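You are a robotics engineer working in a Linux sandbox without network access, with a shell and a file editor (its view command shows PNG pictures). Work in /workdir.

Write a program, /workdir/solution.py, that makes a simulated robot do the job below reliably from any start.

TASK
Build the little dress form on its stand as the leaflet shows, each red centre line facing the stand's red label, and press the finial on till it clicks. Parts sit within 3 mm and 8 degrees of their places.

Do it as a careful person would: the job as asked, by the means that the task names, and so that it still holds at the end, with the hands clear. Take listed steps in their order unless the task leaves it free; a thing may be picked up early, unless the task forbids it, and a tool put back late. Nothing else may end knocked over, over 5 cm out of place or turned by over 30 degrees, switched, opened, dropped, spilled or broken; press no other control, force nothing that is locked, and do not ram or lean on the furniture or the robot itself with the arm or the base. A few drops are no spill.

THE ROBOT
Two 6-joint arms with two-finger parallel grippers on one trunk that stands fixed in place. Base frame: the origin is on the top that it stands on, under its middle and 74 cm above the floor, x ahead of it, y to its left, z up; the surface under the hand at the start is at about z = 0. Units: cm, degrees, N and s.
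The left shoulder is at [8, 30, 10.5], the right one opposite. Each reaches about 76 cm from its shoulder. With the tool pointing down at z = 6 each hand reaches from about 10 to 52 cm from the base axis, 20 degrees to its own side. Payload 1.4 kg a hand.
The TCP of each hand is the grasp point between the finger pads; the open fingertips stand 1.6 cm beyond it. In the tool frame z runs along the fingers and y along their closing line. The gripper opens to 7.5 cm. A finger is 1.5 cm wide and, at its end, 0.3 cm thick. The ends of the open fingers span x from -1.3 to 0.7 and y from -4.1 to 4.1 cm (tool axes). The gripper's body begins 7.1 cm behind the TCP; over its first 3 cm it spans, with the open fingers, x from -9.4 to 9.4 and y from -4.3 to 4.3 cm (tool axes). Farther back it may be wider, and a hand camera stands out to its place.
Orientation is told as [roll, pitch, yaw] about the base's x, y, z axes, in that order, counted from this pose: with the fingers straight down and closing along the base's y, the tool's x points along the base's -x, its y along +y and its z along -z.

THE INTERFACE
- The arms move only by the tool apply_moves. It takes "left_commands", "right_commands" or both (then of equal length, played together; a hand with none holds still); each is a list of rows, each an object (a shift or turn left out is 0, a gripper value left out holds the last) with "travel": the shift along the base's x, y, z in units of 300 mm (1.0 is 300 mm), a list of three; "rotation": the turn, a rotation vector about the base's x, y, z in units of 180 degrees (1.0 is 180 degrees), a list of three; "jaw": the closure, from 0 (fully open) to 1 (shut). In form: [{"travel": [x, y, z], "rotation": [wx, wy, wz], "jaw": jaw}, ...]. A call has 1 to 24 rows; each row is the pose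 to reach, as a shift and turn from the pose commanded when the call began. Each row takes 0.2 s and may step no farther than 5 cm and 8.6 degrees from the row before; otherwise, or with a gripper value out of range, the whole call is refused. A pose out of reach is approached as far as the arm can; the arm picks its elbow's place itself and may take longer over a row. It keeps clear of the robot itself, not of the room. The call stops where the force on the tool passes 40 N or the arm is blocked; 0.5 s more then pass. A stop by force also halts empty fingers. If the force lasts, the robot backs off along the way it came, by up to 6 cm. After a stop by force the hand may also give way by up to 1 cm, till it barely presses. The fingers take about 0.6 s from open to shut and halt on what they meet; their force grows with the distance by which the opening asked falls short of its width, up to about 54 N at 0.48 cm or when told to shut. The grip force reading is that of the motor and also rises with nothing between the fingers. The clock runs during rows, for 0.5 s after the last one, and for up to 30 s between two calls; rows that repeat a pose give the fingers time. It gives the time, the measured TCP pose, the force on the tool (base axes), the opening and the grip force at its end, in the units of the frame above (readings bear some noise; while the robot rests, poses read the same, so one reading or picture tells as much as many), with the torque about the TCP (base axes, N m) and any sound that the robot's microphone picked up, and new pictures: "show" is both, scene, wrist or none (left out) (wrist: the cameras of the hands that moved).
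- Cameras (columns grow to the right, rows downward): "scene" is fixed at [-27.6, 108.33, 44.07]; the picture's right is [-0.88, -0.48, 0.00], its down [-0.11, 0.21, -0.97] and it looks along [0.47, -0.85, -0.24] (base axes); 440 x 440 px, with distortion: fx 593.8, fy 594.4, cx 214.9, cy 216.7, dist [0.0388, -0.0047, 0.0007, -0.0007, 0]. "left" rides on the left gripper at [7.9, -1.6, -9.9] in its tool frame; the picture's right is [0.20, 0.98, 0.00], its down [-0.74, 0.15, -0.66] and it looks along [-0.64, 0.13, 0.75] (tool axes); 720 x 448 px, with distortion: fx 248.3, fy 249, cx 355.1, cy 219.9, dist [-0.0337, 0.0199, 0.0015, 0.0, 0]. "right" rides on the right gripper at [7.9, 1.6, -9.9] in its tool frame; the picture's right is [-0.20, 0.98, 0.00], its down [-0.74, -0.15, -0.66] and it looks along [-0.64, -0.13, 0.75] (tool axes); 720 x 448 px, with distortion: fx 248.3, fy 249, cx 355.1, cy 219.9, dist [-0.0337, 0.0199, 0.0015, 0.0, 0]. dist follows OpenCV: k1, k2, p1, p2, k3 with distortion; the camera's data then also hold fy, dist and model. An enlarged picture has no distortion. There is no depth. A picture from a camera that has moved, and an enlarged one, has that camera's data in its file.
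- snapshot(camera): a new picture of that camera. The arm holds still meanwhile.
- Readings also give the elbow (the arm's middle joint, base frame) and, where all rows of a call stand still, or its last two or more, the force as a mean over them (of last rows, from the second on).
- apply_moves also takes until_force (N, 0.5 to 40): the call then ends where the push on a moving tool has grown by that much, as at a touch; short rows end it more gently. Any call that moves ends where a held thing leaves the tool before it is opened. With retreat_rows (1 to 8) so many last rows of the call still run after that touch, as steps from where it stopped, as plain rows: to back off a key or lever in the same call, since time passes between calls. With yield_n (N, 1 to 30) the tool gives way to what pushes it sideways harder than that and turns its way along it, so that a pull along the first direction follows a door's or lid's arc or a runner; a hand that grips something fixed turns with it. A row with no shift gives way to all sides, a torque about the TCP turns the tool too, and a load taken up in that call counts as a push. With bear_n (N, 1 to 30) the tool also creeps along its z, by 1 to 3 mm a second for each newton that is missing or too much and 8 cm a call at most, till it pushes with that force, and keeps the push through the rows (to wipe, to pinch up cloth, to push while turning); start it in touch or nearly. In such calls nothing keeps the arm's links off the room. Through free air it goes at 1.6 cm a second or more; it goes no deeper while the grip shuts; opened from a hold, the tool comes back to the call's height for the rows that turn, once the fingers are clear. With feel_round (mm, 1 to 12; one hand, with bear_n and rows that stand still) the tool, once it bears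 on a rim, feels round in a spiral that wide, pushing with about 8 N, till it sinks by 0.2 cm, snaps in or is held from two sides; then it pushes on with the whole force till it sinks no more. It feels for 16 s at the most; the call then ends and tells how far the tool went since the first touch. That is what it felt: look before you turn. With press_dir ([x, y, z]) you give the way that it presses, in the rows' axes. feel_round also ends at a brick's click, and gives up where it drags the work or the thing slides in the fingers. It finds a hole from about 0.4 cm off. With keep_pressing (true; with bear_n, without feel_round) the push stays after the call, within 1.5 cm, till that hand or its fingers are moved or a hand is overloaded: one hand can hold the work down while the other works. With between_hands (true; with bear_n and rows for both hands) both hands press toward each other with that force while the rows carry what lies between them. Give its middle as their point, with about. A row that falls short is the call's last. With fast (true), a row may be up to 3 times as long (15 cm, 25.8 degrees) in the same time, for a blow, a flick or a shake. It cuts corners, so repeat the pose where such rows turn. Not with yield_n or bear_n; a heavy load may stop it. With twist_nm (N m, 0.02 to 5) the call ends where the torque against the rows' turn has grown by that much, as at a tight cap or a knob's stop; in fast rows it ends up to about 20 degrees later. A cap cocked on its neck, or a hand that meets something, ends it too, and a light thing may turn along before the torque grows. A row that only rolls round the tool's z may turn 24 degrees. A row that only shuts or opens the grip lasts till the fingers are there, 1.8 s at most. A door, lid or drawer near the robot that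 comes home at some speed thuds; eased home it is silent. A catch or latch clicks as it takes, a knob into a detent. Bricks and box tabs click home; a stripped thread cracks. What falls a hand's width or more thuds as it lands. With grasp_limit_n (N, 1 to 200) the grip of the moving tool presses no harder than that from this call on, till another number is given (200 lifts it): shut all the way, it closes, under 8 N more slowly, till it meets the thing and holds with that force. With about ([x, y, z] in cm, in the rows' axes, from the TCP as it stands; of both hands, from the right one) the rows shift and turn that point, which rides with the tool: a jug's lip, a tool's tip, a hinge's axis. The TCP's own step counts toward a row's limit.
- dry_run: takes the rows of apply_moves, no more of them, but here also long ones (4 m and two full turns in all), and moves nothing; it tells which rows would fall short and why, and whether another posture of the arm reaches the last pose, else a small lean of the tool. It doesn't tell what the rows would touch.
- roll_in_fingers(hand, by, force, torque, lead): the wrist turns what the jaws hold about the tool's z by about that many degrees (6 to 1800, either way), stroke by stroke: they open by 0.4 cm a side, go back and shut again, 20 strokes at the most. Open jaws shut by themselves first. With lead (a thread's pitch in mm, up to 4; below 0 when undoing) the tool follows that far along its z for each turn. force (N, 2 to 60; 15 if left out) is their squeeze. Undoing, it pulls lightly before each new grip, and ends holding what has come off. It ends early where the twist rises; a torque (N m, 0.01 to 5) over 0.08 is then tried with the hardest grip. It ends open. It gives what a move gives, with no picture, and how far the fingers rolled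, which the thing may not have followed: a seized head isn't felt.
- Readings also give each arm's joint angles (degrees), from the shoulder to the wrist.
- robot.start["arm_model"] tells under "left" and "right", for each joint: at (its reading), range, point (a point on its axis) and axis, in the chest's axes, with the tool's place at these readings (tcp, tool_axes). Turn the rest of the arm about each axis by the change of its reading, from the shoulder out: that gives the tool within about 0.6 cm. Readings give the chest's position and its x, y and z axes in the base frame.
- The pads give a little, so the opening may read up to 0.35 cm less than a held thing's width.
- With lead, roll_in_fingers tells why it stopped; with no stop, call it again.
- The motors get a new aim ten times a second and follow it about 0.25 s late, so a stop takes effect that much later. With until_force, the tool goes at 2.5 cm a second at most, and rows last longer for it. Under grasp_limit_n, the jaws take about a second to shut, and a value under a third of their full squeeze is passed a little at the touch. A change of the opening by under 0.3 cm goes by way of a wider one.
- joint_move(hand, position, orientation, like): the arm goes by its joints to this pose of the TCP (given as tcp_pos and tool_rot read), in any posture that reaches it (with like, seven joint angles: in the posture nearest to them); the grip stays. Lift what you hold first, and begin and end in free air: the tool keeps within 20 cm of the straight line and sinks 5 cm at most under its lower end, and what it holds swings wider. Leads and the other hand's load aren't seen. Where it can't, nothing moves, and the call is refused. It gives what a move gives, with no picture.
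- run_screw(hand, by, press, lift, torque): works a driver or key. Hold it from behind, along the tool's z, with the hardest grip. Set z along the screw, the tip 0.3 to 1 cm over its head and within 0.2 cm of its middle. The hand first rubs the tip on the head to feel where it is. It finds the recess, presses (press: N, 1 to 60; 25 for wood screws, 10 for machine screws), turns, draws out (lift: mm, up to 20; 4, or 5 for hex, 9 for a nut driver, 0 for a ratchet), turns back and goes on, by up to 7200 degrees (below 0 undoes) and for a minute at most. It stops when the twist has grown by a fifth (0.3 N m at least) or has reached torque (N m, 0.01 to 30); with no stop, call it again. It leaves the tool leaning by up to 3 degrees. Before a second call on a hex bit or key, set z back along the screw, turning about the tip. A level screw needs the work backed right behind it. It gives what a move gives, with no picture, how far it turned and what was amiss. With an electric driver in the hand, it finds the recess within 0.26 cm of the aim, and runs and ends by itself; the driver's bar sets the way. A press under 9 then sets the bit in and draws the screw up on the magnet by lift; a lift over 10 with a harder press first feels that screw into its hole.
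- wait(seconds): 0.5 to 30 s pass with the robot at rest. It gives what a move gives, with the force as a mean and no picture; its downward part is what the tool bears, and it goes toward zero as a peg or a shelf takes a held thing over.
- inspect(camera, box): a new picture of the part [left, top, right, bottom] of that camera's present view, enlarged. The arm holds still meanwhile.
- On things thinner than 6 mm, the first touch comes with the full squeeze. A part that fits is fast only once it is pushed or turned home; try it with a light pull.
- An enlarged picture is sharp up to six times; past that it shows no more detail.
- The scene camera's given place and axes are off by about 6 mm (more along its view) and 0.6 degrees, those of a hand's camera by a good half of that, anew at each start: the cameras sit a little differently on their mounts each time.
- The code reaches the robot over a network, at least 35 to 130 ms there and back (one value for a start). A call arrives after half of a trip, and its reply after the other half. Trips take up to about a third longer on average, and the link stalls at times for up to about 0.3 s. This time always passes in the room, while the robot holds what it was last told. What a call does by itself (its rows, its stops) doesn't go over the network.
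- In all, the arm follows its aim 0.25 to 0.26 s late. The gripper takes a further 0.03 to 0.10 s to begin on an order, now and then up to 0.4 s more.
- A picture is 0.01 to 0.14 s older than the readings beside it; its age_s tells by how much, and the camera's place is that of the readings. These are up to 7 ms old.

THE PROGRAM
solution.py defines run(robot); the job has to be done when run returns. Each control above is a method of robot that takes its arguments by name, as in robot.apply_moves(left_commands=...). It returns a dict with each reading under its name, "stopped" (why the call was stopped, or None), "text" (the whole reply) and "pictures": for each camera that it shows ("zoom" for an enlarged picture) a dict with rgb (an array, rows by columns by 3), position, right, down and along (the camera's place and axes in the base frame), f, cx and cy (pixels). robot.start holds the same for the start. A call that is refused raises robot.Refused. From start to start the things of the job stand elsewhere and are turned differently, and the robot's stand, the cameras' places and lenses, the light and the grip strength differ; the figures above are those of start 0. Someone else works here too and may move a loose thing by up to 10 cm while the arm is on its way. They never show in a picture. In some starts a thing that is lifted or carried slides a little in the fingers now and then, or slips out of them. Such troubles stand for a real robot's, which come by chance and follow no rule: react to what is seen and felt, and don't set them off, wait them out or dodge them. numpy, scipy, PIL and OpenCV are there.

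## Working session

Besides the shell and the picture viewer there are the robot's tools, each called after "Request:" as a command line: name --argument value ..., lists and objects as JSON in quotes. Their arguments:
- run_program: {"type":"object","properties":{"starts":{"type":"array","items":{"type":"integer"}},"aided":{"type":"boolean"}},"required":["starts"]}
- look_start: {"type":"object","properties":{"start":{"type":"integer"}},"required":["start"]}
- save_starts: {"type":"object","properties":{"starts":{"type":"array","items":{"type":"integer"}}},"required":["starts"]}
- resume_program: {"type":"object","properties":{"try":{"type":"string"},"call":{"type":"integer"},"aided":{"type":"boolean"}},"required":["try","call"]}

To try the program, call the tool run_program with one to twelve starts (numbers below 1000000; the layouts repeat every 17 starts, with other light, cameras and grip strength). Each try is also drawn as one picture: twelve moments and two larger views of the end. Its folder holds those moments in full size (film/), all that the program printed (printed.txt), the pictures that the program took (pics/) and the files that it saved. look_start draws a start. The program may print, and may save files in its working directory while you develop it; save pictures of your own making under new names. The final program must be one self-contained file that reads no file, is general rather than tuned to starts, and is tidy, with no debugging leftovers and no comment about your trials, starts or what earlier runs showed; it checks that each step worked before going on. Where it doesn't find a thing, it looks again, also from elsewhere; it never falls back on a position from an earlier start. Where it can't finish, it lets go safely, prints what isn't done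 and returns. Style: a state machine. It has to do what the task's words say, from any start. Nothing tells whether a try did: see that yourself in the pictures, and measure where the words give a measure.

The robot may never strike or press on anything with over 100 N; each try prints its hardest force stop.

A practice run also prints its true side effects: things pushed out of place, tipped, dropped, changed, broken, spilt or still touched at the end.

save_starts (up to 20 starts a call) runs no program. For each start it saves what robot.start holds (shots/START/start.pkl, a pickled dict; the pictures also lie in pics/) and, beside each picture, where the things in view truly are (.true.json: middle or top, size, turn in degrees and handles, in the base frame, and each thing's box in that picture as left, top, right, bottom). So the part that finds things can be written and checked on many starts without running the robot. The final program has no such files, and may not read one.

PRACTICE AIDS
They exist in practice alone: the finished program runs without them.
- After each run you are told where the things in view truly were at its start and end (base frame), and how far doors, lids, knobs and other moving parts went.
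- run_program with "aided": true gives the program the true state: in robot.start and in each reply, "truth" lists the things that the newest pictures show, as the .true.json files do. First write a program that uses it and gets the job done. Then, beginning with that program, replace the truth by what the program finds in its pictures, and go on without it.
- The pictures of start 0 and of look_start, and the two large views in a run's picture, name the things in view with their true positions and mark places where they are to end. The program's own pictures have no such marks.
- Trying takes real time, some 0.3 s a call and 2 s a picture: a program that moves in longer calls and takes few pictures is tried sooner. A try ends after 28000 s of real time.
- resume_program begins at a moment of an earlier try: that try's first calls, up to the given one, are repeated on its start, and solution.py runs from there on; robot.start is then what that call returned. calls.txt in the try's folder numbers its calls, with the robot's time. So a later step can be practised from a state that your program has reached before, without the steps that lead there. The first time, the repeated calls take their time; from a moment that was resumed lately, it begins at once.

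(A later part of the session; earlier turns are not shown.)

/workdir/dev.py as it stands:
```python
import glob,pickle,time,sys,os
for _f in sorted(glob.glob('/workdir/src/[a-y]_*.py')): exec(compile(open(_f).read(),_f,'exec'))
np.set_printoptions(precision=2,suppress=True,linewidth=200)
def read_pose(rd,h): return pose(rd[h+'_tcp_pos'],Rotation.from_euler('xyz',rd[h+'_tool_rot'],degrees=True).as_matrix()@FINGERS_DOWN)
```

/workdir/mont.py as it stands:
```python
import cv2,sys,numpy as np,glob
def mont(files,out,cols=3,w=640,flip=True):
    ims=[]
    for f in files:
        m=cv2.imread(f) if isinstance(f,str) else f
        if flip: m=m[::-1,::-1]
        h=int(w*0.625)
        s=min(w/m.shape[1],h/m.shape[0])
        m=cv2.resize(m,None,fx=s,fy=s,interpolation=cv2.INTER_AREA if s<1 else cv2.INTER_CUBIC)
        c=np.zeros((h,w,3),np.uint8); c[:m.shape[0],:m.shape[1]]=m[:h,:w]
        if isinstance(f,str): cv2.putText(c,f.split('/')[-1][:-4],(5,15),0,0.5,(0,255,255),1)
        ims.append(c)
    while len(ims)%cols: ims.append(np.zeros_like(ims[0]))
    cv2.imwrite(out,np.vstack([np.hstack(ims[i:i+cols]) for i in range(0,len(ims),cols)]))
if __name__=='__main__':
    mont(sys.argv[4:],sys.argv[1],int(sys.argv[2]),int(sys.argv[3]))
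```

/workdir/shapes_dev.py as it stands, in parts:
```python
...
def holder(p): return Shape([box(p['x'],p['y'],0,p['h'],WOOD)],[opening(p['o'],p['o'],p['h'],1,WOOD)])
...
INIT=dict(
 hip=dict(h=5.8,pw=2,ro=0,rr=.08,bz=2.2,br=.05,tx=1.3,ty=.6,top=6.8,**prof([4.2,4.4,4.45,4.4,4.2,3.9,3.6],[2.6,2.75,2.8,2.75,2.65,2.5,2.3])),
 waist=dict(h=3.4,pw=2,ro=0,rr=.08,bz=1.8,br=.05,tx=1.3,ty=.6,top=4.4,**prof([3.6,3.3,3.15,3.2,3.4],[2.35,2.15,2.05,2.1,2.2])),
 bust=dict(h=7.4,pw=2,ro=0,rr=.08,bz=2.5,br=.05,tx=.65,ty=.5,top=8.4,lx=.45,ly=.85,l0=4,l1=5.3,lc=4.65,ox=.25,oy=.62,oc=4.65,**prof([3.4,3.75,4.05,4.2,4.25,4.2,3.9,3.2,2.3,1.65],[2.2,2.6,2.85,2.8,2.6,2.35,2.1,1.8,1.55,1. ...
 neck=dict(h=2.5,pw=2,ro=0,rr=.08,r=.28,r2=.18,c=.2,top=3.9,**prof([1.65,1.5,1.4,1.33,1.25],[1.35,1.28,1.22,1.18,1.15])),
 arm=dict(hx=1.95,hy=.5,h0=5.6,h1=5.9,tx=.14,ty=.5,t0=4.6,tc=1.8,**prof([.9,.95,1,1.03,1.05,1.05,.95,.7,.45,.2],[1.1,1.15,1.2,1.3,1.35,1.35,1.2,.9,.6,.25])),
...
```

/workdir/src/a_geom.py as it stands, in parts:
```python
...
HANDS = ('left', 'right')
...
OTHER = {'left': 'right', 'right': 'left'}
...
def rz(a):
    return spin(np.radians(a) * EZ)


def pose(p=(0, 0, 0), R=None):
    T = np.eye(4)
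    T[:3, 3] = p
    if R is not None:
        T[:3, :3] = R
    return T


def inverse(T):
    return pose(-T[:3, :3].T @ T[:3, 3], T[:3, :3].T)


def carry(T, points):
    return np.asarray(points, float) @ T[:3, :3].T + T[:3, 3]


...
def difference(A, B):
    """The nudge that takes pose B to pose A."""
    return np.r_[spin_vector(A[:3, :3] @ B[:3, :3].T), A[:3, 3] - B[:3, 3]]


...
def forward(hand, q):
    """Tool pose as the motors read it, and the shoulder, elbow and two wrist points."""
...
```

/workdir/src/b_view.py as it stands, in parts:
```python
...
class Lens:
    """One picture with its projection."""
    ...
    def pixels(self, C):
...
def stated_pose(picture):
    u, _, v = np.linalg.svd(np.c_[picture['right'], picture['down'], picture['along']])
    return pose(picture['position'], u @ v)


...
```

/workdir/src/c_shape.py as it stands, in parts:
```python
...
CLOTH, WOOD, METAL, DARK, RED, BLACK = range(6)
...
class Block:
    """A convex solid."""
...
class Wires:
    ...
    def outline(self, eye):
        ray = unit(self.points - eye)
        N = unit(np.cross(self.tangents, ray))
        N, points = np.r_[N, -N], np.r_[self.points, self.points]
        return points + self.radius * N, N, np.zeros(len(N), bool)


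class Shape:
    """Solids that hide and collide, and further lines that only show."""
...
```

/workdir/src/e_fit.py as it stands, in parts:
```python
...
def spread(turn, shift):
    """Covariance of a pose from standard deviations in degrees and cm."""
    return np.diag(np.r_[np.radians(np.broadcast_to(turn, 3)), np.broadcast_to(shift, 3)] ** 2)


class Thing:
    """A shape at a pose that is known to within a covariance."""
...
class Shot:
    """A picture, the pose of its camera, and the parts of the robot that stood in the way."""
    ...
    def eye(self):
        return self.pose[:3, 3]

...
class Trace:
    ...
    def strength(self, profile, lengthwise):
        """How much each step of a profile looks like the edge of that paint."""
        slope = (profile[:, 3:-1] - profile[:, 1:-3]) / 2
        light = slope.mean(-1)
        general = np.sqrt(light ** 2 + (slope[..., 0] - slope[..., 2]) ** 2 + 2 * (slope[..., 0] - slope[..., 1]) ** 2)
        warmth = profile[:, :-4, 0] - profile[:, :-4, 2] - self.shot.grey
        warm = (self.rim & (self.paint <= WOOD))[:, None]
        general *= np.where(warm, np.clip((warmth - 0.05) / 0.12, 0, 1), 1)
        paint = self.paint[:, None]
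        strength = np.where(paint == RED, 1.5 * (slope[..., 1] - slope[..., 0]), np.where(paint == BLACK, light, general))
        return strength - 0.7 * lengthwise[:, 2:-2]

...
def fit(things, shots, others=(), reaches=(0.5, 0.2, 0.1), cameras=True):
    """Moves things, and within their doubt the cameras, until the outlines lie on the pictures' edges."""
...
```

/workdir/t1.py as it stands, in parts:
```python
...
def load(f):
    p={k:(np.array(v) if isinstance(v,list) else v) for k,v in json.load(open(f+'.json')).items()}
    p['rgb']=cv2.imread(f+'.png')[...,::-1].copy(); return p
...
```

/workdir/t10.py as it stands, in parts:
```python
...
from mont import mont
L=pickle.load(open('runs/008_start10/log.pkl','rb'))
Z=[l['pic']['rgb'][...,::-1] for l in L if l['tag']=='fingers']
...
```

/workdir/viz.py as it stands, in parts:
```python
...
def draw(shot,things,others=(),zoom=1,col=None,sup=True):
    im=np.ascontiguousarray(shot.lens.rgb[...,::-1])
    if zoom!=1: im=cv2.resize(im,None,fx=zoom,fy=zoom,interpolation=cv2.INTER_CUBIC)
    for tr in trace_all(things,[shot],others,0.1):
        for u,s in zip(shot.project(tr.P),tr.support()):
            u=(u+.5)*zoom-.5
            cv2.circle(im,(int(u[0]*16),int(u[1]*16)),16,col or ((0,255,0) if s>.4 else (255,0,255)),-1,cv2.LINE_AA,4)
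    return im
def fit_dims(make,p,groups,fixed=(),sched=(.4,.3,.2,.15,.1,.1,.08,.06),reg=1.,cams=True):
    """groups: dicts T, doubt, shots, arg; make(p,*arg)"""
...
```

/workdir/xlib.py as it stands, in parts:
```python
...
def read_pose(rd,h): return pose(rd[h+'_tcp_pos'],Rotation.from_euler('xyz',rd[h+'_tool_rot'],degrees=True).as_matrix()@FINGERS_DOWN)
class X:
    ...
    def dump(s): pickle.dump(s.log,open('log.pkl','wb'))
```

View /workdir/v/a.png

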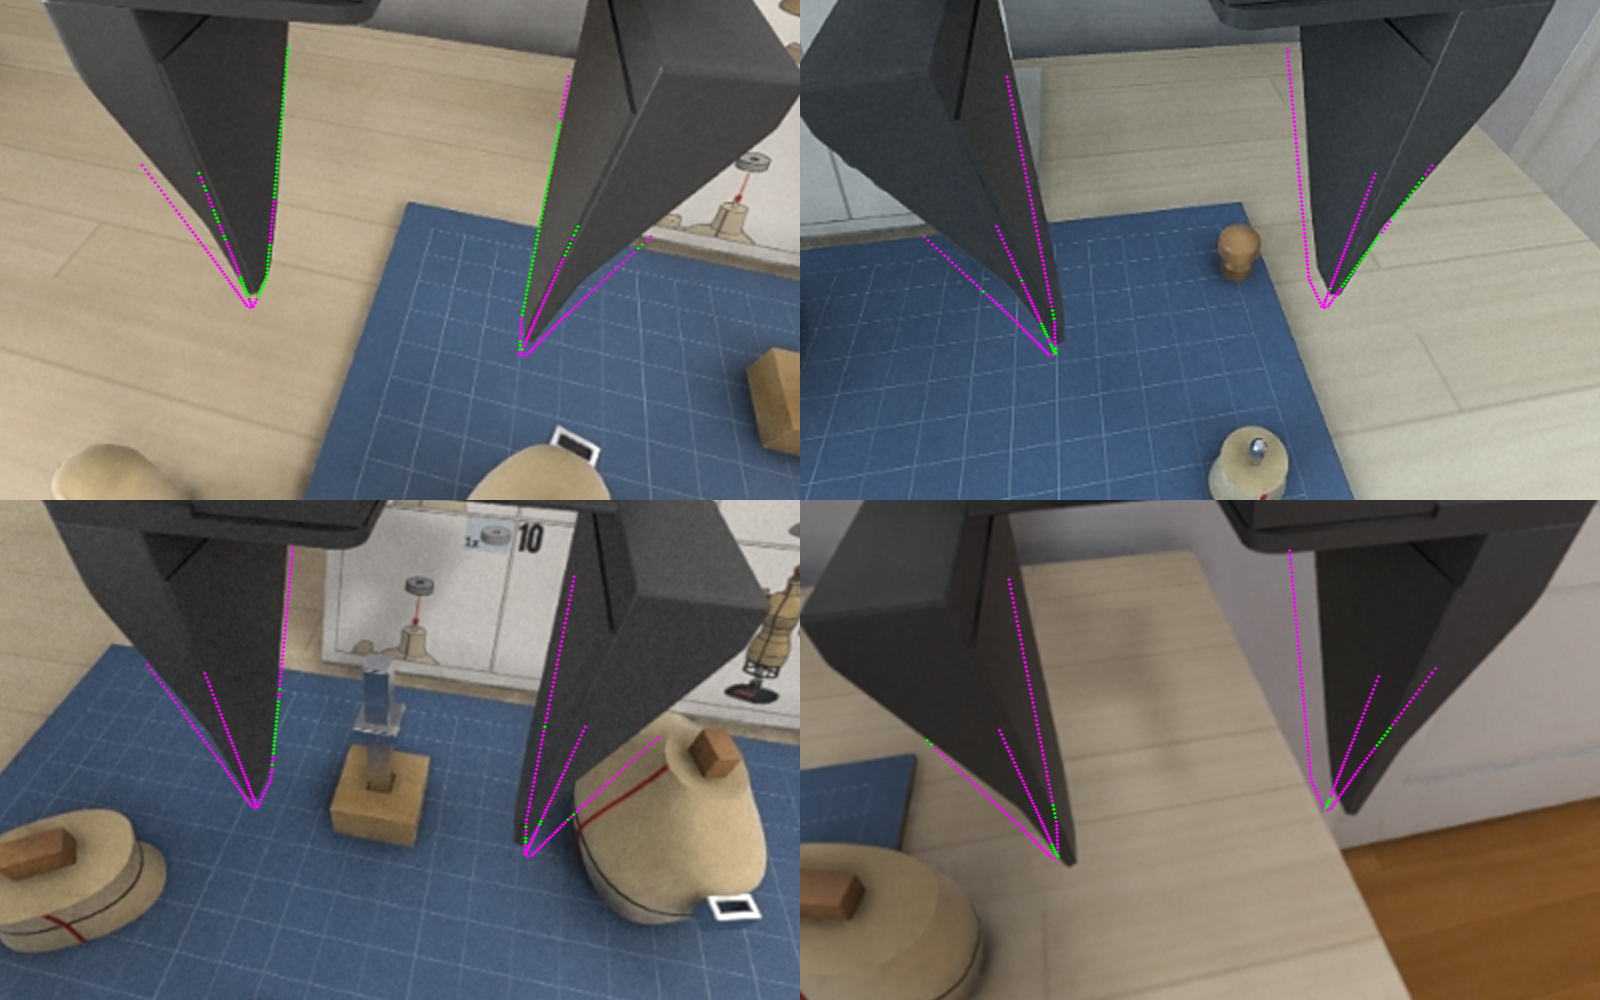

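```bash
cd /workdir && python3 - <<'E'
import re
s=open('src/c_shape.py').read()
s=s.replace("return points + self.radius * N, N, np.zeros(len(N), bool)","return points + self.radius * N, N, np.ones(len(N), bool)")
open('src/c_shape.py','w').write(s)
s=open('src/e_fit.py').read()
s=s.replace("""        strength = np.where(paint == RED, 1.5 * (slope[..., 1] - slope[..., 0]), np.where(paint == BLACK, light, general))
""","""        strength = np.select([paint == RED, paint == BLACK], [1.5 * (slope[..., 1] - slope[..., 0]), light * self.rim[:, None]], general)
""")
open('src/e_fit.py','w').write(s)
E
cat > t11.py <<'E'
from viz import *
def fingers(p,gap):
    S=[]
    for s in (-1,1):
        secs=[(p['z0'],p['b0'],p['f0'],0,p['t0']),(0.3,p['b1'],p['f0'],0,p['t1']),(-.7,p['b2'],p['f0'],0,p['t2']),(-3.3,p['b3'],p['f0'],0,p['t3'])]
        for k,(A,B) in enumerate(zip(secs,secs[1:])):
            S.append(Block([(x,s*(gap/2+y),z) for z,b,f,i,t in (A,B) for x in (b,f) for y in (i,t)],BLACK,(lambda P:(np.abs(P[:,2,None]-[.3,-.7,-3.3])>.01).all(1))))
    return Shape(S)
p=dict(z0=1.6,b0=-.4,f0=.7,t0=.2,b1=-1.6,t1=.45,b2=-2.6,t2=.7,b3=-5,t3=1.7)
G=[]
for s in range(17):
    st=pickle.load(open(f'shots/{s}/start.pkl','rb'))
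    for h in HANDS:
        pic=st['pictures'][h]; mount=inverse(read_pose(st,h))@stated_pose(pic)
        sh=Shot(Lens(pic),mount,spread(.35,.3)); sh.arg=(7.5,); sh.h=h
        G.append(dict(T=np.eye(4),doubt=spread(1e-3,1e-4),shots=[sh]))
if __name__=='__main__':
    for g in G:
        sh=g['shots'][0]; sh.T0=sh.pose
        fit([Thing('',fingers(p,7.5),np.eye(4),spread(1e-3,1e-4))],[sh],reaches=(1.2,.6,.3))
    p=fit_dims(fingers,p,G,sched=(.3,.2,.15,.1,.1),fixed=['z0'],reg=.1)
    D=np.array([difference(g['shots'][0].pose,g['shots'][0].T0) for g in G]); D[:,:3]=np.degrees(D[:,:3])
    print(D[::2].mean(0),D[1::2].mean(0),D.std(0)); print(D[:12])
    ims=[draw(g['shots'][0],[Thing('',fingers(p,7.5),np.eye(4))],zoom=2)[200:700,300:1100] for g in G[:4]]
    mont(ims,'v/a.png',2,800)
E
time python3 t11.py
```

```text
support 0.63 34 z0=1.600 b0=-0.491 f0=0.672 t0=0.165 b1=-1.681 t1=0.415 b2=-2.341 t2=0.534 b3=-4.152 t3=1.524
[ 0.05  0.09 -0.1  -0.04 -0.02  0.07] [-0.12  0.01  0.14 -0.01  0.13  0.07] [0.17 0.09 0.18 0.25 0.24 0.27]
[[-0.01  0.06 -0.12  0.16  0.04  0.25]
 [-0.24  0.17  0.15  0.01  0.26  0.2 ]
 [ 0.19  0.14 -0.17  0.33 -0.25 -0.29]
 [-0.41 -0.14  0.14 -0.48  0.41  0.15]
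 [ 0.13  0.11 -0.1  -0.04 -0.04  0.58]
 [-0.18 -0.02  0.18 -0.38  0.03  0.  ]
 [ 0.01  0.3   0.01  0.24 -0.14 -0.08]
 [-0.19  0.08  0.31  0.15 -0.01  0.11]
 [ 0.02  0.01 -0.24 -0.59  0.54  0.52]
 [-0.05  0.07  0.08  0.04  0.15 -0.01]
 [ 0.31  0.15 -0.24 -0.18  0.11  0.45]
 [-0.09 -0.11  0.2  -0.04  0.    0.18]]
real	0m2.843s
user	0m2.788s
sys	0m0.264s
```

View /workdir/v/a.png

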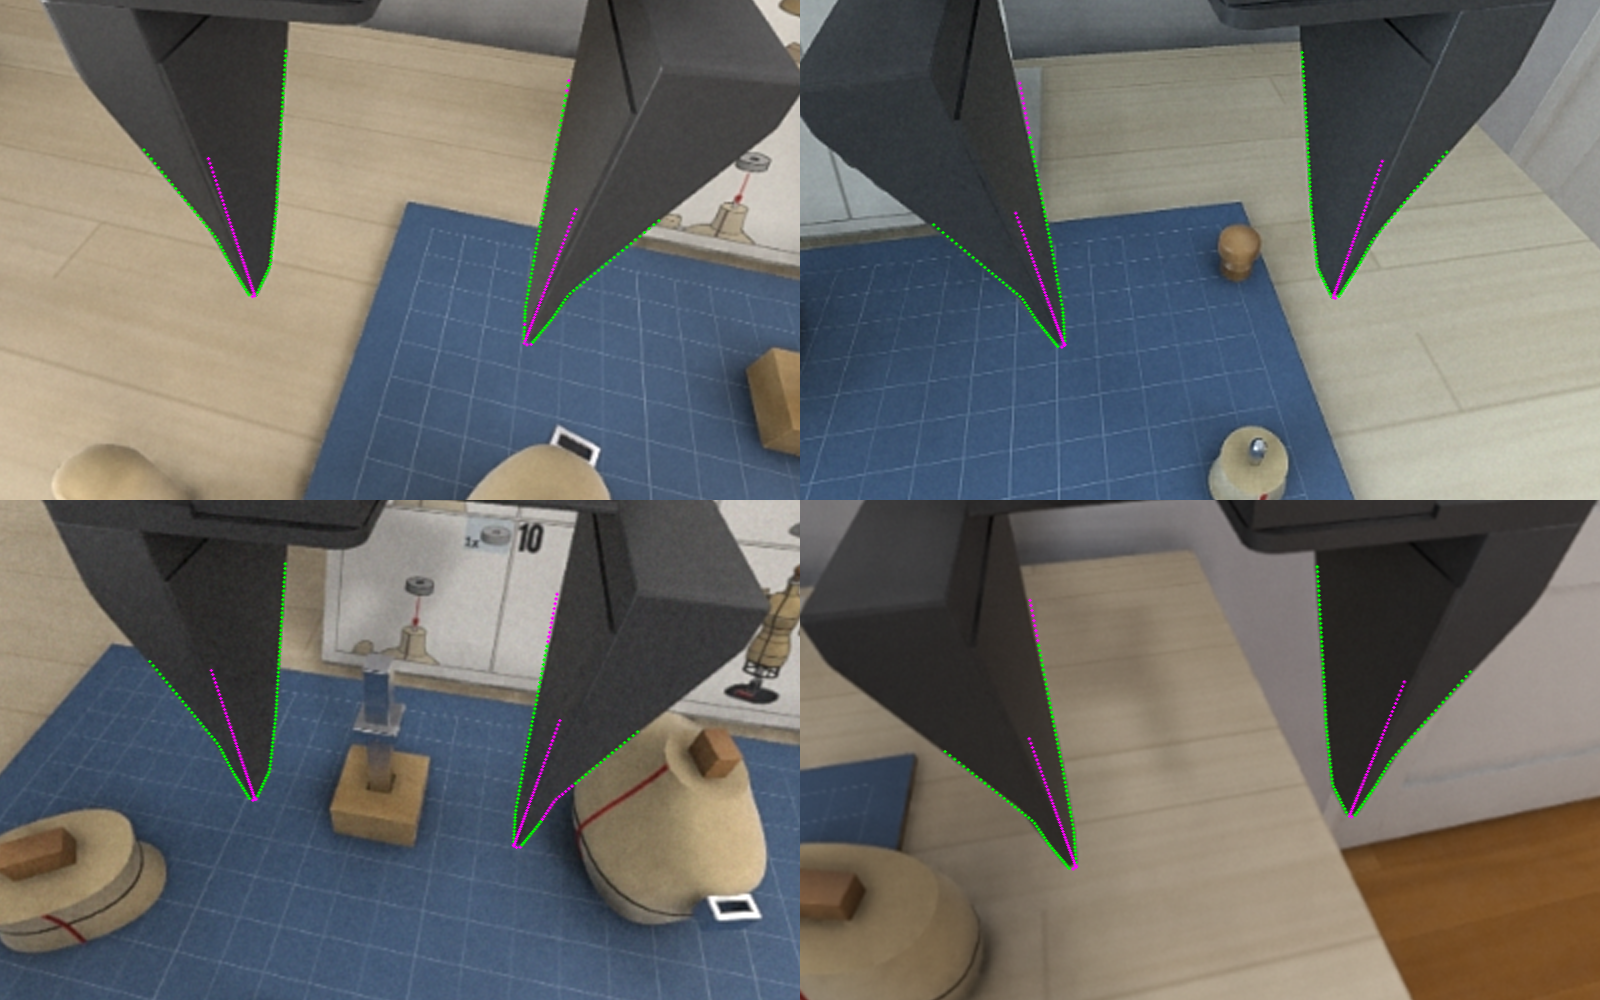

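```bash
cd /workdir && cat > t11.py <<'E'
from viz import *
def fingers(p,gap):
    S=[]
    for s in (-1,1):
        secs=[(p['z0'],p['b0'],p['f0'],p['i0'],p['t0']),(-.7,p['b2'],p['f2'],p['i2'],p['t2']),(-3.3,p['b3'],p['f3'],p['i3'],p['t3'])]
        for k,(A,B) in enumerate(zip(secs,secs[1:])):
            S.append(Block([(x,s*(gap/2+y),z) for z,b,f,i,t in (A,B) for x in (b,f) for y in (i,t)],BLACK,(lambda P:(np.abs(P[:,2,None]-[-.7,-3.3])>.01).all(1))))
    return Shape(S)
p=dict(z0=1.6,b0=-.45,f0=.7,i0=0,t0=.17,b2=-2.55,f2=.7,i2=.05,t2=.55,b3=-5,f3=.7,i3=.12,t3=1.55)
G=[]
def shot(pic,gap):
    sh=Shot(Lens(pic),np.eye(4),spread(1e-3,1e-4)); sh.arg=(gap,); return sh
for s in range(17):
    st=pickle.load(open(f'shots/{s}/start.pkl','rb'))
    for h in HANDS:
        pic=st['pictures'][h]; mount=inverse(read_pose(st,h))@stated_pose(pic)
        G.append(dict(T=inverse(mount),doubt=spread(.35,.3),shots=[shot(pic,7.5)],h=h))
L=pickle.load(open('runs/008_start10/log.pkl','rb'))
for g in G[20:22]:
    g['shots']+=[shot(l['pic'],l['gap'][g['h']]) for l in L if l['tag']=='fingers' and l['h']==g['h']]*1
for g in G:
    g['T0']=g['T']; th=Thing('',fingers(p,7.5),g['T'],g['doubt']); fit([th],g['shots'][:1],reaches=(1.2,.6,.3),cameras=False); g['T']=th.pose
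# side views
side=[]
for l in L:
    if l['tag']=='gripper':
        o=OTHER[l['h']]; g=G[20+HANDS.index(o)]
        T=l['tools'][o]@inverse(g['T0'])@g['T']
        sh=Shot(Lens(l['zooms'][0][1]),l['T'],spread(1e-3,1e-4),[Thing('',fingers(p,7.5),l['T']@G[20+HANDS.index(l['h'])]['T'])]); sh.arg=(7.5,)
        side.append(dict(T=T,doubt=spread(.3,.1),shots=[sh]))
p=fit_dims(fingers,p,G+side,sched=(.3,.2,.15,.1,.1),fixed=['z0'],reg=.1)
D=np.array([difference(inverse(g['T']),inverse(g['T0'])) for g in G]); D[:,:3]=np.degrees(D[:,:3])
print(D[::2].mean(0),D[1::2].mean(0),D.std(0))
for g in side: d=difference(g['T'],g['T0']); print(np.degrees(d[:3]),d[3:]@g['T'][:3,:3])
ims=[draw(s,[Thing('',fingers(p,*s.arg),G[20]['T'])],zoom=2)[200:700,300:1100] for s in G[20]['shots'][2:4]]+[draw(g['shots'][0],[Thing('',fingers(p,7.5),g['T'])]) for g in side[:4]]
mont(ims,'v/a.png',2,800)
E
time python3 t11.py
```

```text
support 0.65 48 z0=1.600 b0=-0.552 f0=0.617 i0=-0.007 t0=0.264 b2=-2.599 f2=0.555 i2=0.060 t2=0.686 b3=-5.002 f3=0.577 i3=0.244 t3=1.695
[-0.12  0.03  0.12  0.02 -0.03  0.08] [ 0.1  -0.06 -0.04  0.05  0.16  0.09] [0.19 0.1  0.17 0.26 0.26 0.28]
[-0.03 -0.18  0.08] [-0.02 -0.05  0.14]
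[-0.17  0.16  0.13] [ 0.02 -0.04  0.1 ]
[-0.08  0.01  0.03] [ 0.17 -0.1  -0.04]
[-0.07  0.14 -0.22] [-0.05  0.06  0.16]
[ 0.14  0.12 -0.26] [-0.03 -0.02  0.11]
[0.11 0.14 0.28] [-0.02 -0.03  0.18]
real	0m4.097s
user	0m3.825s
sys	0m0.481s
```

View /workdir/v/a.png

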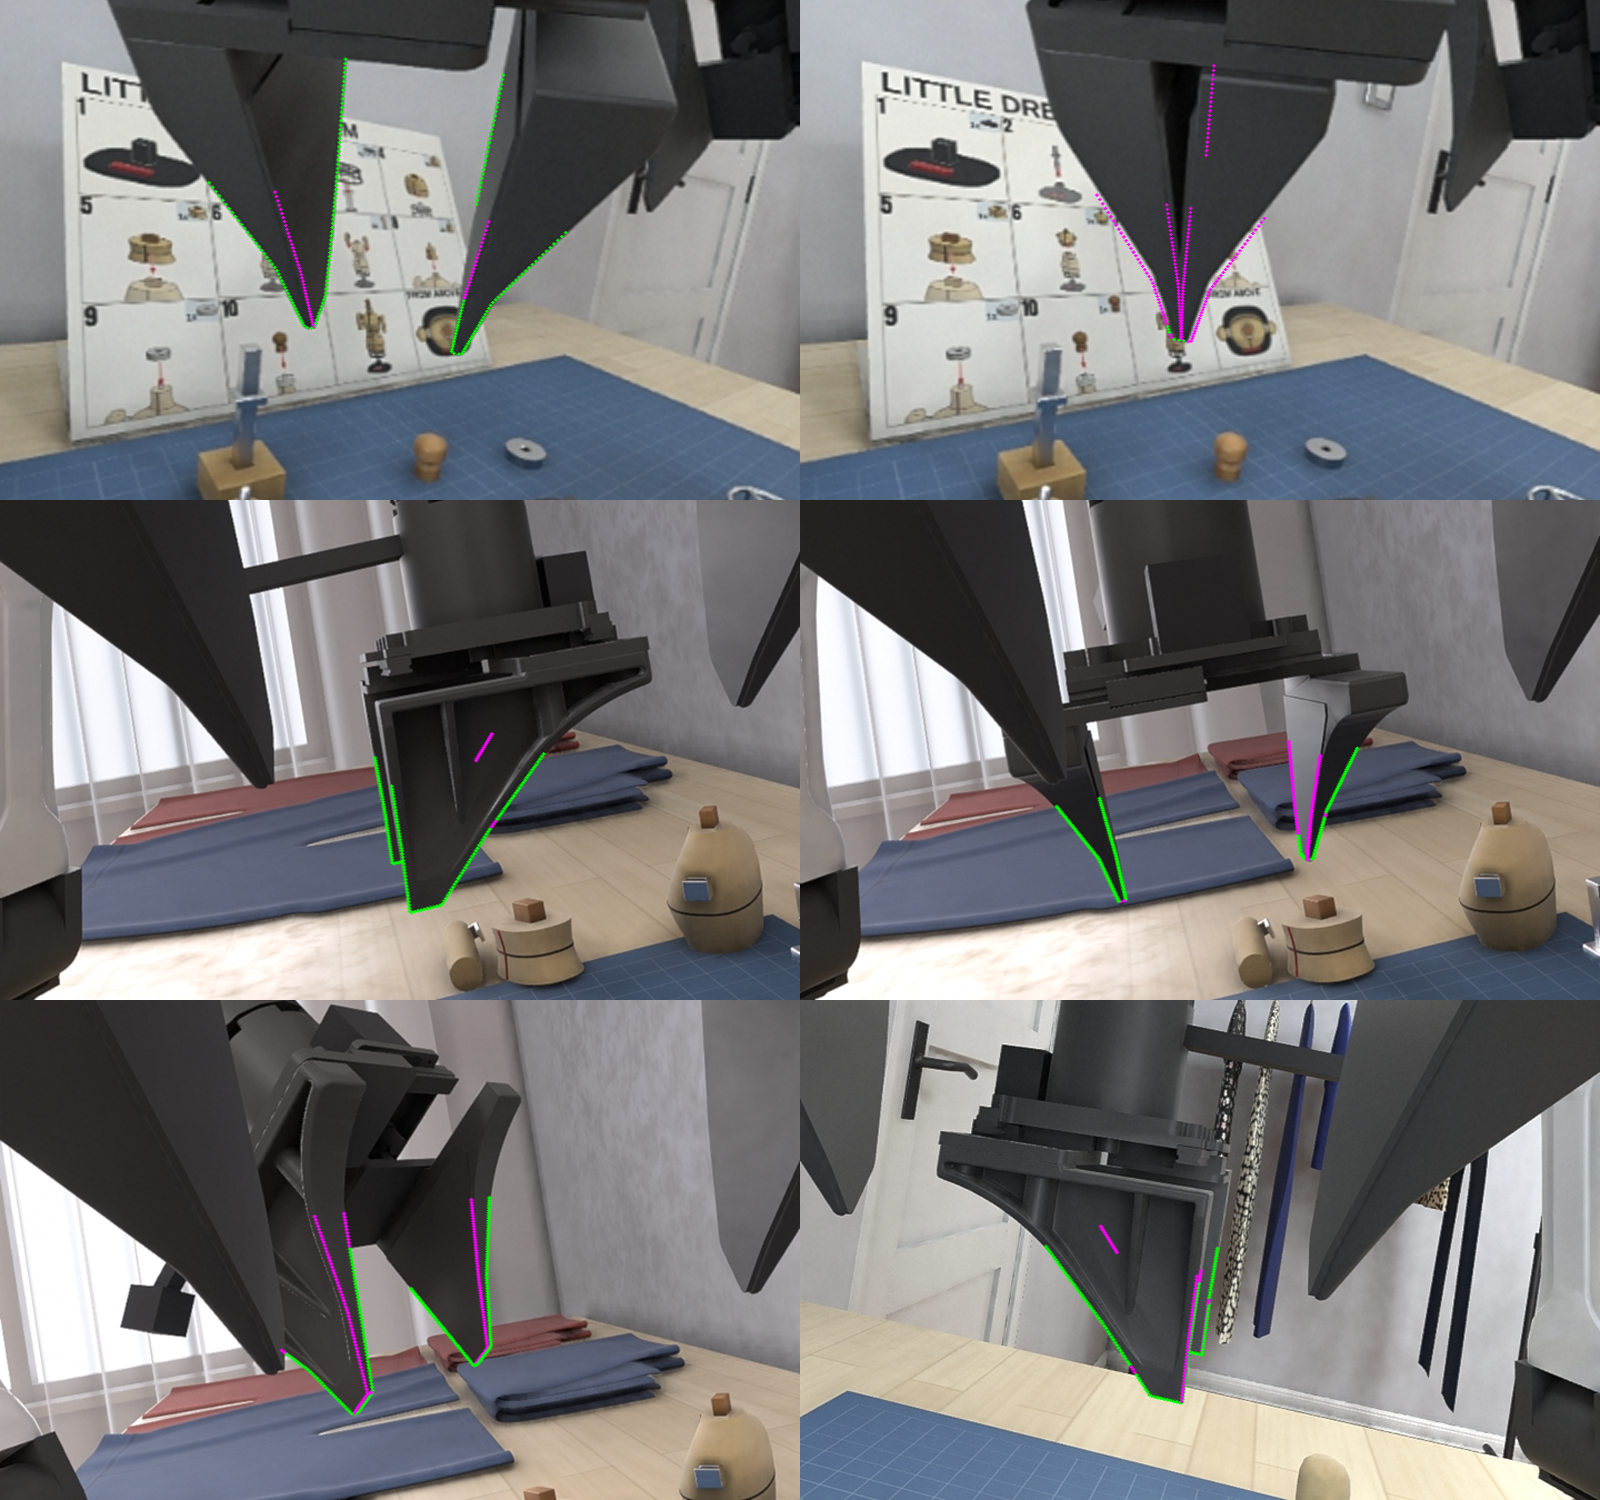

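```bash
cd /workdir && sed -i "s/if l\['tag'\]=='fingers' and l\['h'\]==g\['h'\]\]\*1/if l['tag']=='fingers' and l['h']==g['h'] and l['gap'][g['h']]>1]/; s/doubt=spread(.3,.1),shots/doubt=spread(.2,.04),shots/" t11.py && python3 - <<'E'
s=open('/workdir/t11.py').read()
s=s.replace("p=fit_dims(fingers,p,G+side,sched=(.3,.2,.15,.1,.1),fixed=['z0'],reg=.1)","""for it in range(4):
    k=0
    for l in L:
        if l['tag']=='gripper':
            g=G[20+HANDS.index(OTHER[l['h']])]; side[k]['T0']=l['tools'][OTHER[l['h']]]@inverse(g['T0'])@g['T']; k+=1
    off=np.mean([difference(g['T'],g['T0'])[3:]@g['T'][:3,:3] for g in side],0) if it else 0
    p['i0']=[0,.03,.06,.09][it]
    p=fit_dims(fingers,p,G+side,sched=(.2,.15,.1,.1),fixed=['z0','i0'],reg=.1)
    print(np.mean([difference(g['T'],g['T0'])[3:]@g['T'][:3,:3] for g in side],0),np.mean([difference(inverse(g['T']),inverse(g['T0'])) for g in G],0)[3:])
""").replace("doubt=spread(.2,.04),shots","doubt=spread(.2,.3),shots")
open('/workdir/t11.py','w').write(s)
E
python3 t11.py
```

```text
support 0.67 46 z0=1.600 b0=-0.572 f0=0.599 i0=0.000 t0=0.269 b2=-2.602 f2=0.534 i2=0.062 t2=0.694 b3=-5.018 f3=0.565 i3=0.249 t3=1.692
[ 0.05 -0.02  0.05] [0.03 0.06 0.06]
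support 0.67 46 z0=1.600 b0=-0.621 f0=0.560 i0=0.030 t0=0.295 b2=-2.607 f2=0.507 i2=0.077 t2=0.708 b3=-5.006 f3=0.553 i3=0.262 t3=1.680
[ 0.19 -0.03 -0.01] [ 0.04  0.07 -0.02]
support 0.67 46 z0=1.600 b0=-0.659 f0=0.536 i0=0.060 t0=0.320 b2=-2.620 f2=0.484 i2=0.098 t2=0.731 b3=-5.025 f3=0.531 i3=0.284 t3=1.694
[ 0.32 -0.02 -0.08] [ 0.07  0.07 -0.1 ]
support 0.66 46 z0=1.600 b0=-0.696 f0=0.513 i0=0.090 t0=0.346 b2=-2.635 f2=0.463 i2=0.119 t2=0.755 b3=-5.046 f3=0.510 i3=0.307 t3=1.710
[ 0.48 -0.02 -0.16] [ 0.09  0.07 -0.19]
[-0.1   0.04  0.08  0.08 -0.07 -0.19] [ 0.07 -0.04  0.    0.11  0.2  -0.19] [0.18 0.1  0.15 0.27 0.28 0.29]
[-0.05 -0.04  0.02] [ 0.11  0.01 -0.08]
[-0.05 -0.    0.05] [ 0.88 -0.02  0.09]
[0.   0.05 0.19] [ 0.65  0.29 -0.43]
[ 0.02  0.06 -0.17] [ 0.09 -0.1  -0.45]
[-0.   -0.   -0.14] [ 0.79 -0.05  0.07]
[ 0.03  0.13 -0.12] [ 0.33 -0.26 -0.15]
```

```bash
cd /workdir && cat > fitshape.py <<'E'
from shapes_dev import *
from viz import *
import json
NAMES=dict(hip='hip',waist='waist',bust='bust',neck='neck s',arm='arm',plate='plate',finial='finial',pole='pole',holder='pole',stand='small form',cage='cage')
RUNS=['runs/007_start3/log.pkl','runs/008_start10/log.pkl']
LOGS=[pickle.load(open(f,'rb')) for f in RUNS]
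PP=json.load(open('shapes.json'))
def truth_pose(kind,t):
    if kind=='holder': return pose([*t['centre'][:2],.6],rz(t['yaw']))
    off=[.45,0,0] if kind=='arm' else [0,0,0]
    return pose(np.r_[t['centre'][:2],max(t['foot_top_z'][0],.6) if t['foot_top_z'][0]>.3 else 0]+rz(t['yaw'])@off,rz(t['yaw']))
def kind_of(t):
    for k,n in NAMES.items():
        if n in t['name']: return k
def own(gap=7.5):
    S=[]
    for s in (-1,1):
        secs=[(1.7,-.6,.8,-.1,.35),(-.7,-2.7,.8,-.1,.8),(-6.2,-8,.8,0,3)]
        for A,B in zip(secs,secs[1:]): S.append(Block([(x,s*(gap/2+y),z) for z,b,f,i,t in (A,B) for x in (b,f) for y in (i,t)],BLACK))
    return Shape(S)
OWN=own()
def zoom_pose(l,z): return l['T']@inverse(stated_pose(l['pic']))@stated_pose(z)
def gather(kind):
    G={}
    for f,L in enumerate(LOGS):
        for l in L:
            if NAMES[kind] not in l['tag'] or l['cov'] is None: continue
            z=l['zooms'][0][1]; lens=Lens(z)
            ts=[t for t in l['truth'] if NAMES[kind] in t['name']]
            if not ts: continue
            t=min(ts,key=lambda t:np.linalg.norm(lens.pixels(carry(inverse(l['T']),t['centre']))-lens.size/2))
            if t['tilt']>1: continue
            g=G.setdefault((f,tuple(t['centre'])),dict(T=truth_pose(kind,t),shots=[],doubt=spread([.01,.01,5],[.3,.3,.003]),others=[]))
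            if kind in('pole','cage'): g['doubt']=spread([1,1,5],[.3,.3,.003])
            if not g['others']:
                for o in l['truth']:
                    k=kind_of(o)
                    if k and o is not t and o['tilt']<5 and k!='cage': g['others'].append(Thing(k,globals()[k]({**INIT[k],**PP.get(k,{})}),truth_pose(k,o)))
                if kind=='pole': g['others'].append(Thing(k,holder(INIT['holder']),truth_pose('holder',t)))
            mount=inverse(forward(l['h'],l['q'][l['h']])[0])@stated_pose(l['pic'])
            for _,z in l['zooms']:
                T=zoom_pose(l,z); g['shots'].append(Shot(Lens(z),T,spread(.04,.015),[Thing('',OWN,T@inverse(mount))],-.1))
    return list(G.values())
if __name__=='__main__':
    ims=[]
    for kind in sys.argv[1:]:
        G=gather(kind); make=globals()[kind]; print(kind,end=' '); p=fit_dims(make,INIT[kind],G,reg=.3); PP[kind]=p
        V=[(s,Thing('',make(p),g['T']),g['others']) for g in G for s in g['shots']]
        ims+=[draw(V[i][0],[V[i][1]],V[i][2]) for i in np.linspace(0,len(V)-1,int(os.environ.get('NV',3))).astype(int)]
    json.dump(PP,open('shapes.json','w')); mont(ims,'v/a.png',3,660)
E
time python3 fitshape.py stand pole cage plate holder
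```

```text
stand support 0.76 7 a0=5.789 b0=4.600 z1=0.726 a1=5.808 b1=4.655 z2=1.329 a2=5.280 b2=4.081 pw=2.954 s=0.981 top=3.929 lx=2.265 ly=0.738 lz=1.318 lc=-3.214 o=0.517
pole support 0.68 5 w=0.474 c0=6.781 c1=6.785 c=0.904 u=0.473 top=9.585
cage support 0.72 8 a0=4.151 b0=2.576 z0=0.141 a1=4.239 b1=2.670 z1=2.710 hub=1.109 h0=2.288 h1=2.951 o=0.526 r=0.000 r2=0.000 r3=0.000 sz=2.642
plate support 0.88 6 r=1.507 h=0.796 o=0.414
holder support 0.79 5 x=2.002 y=2.003 h=2.158 o=0.605
real	0m4.324s
user	0m4.359s
sys	0m0.176s
```

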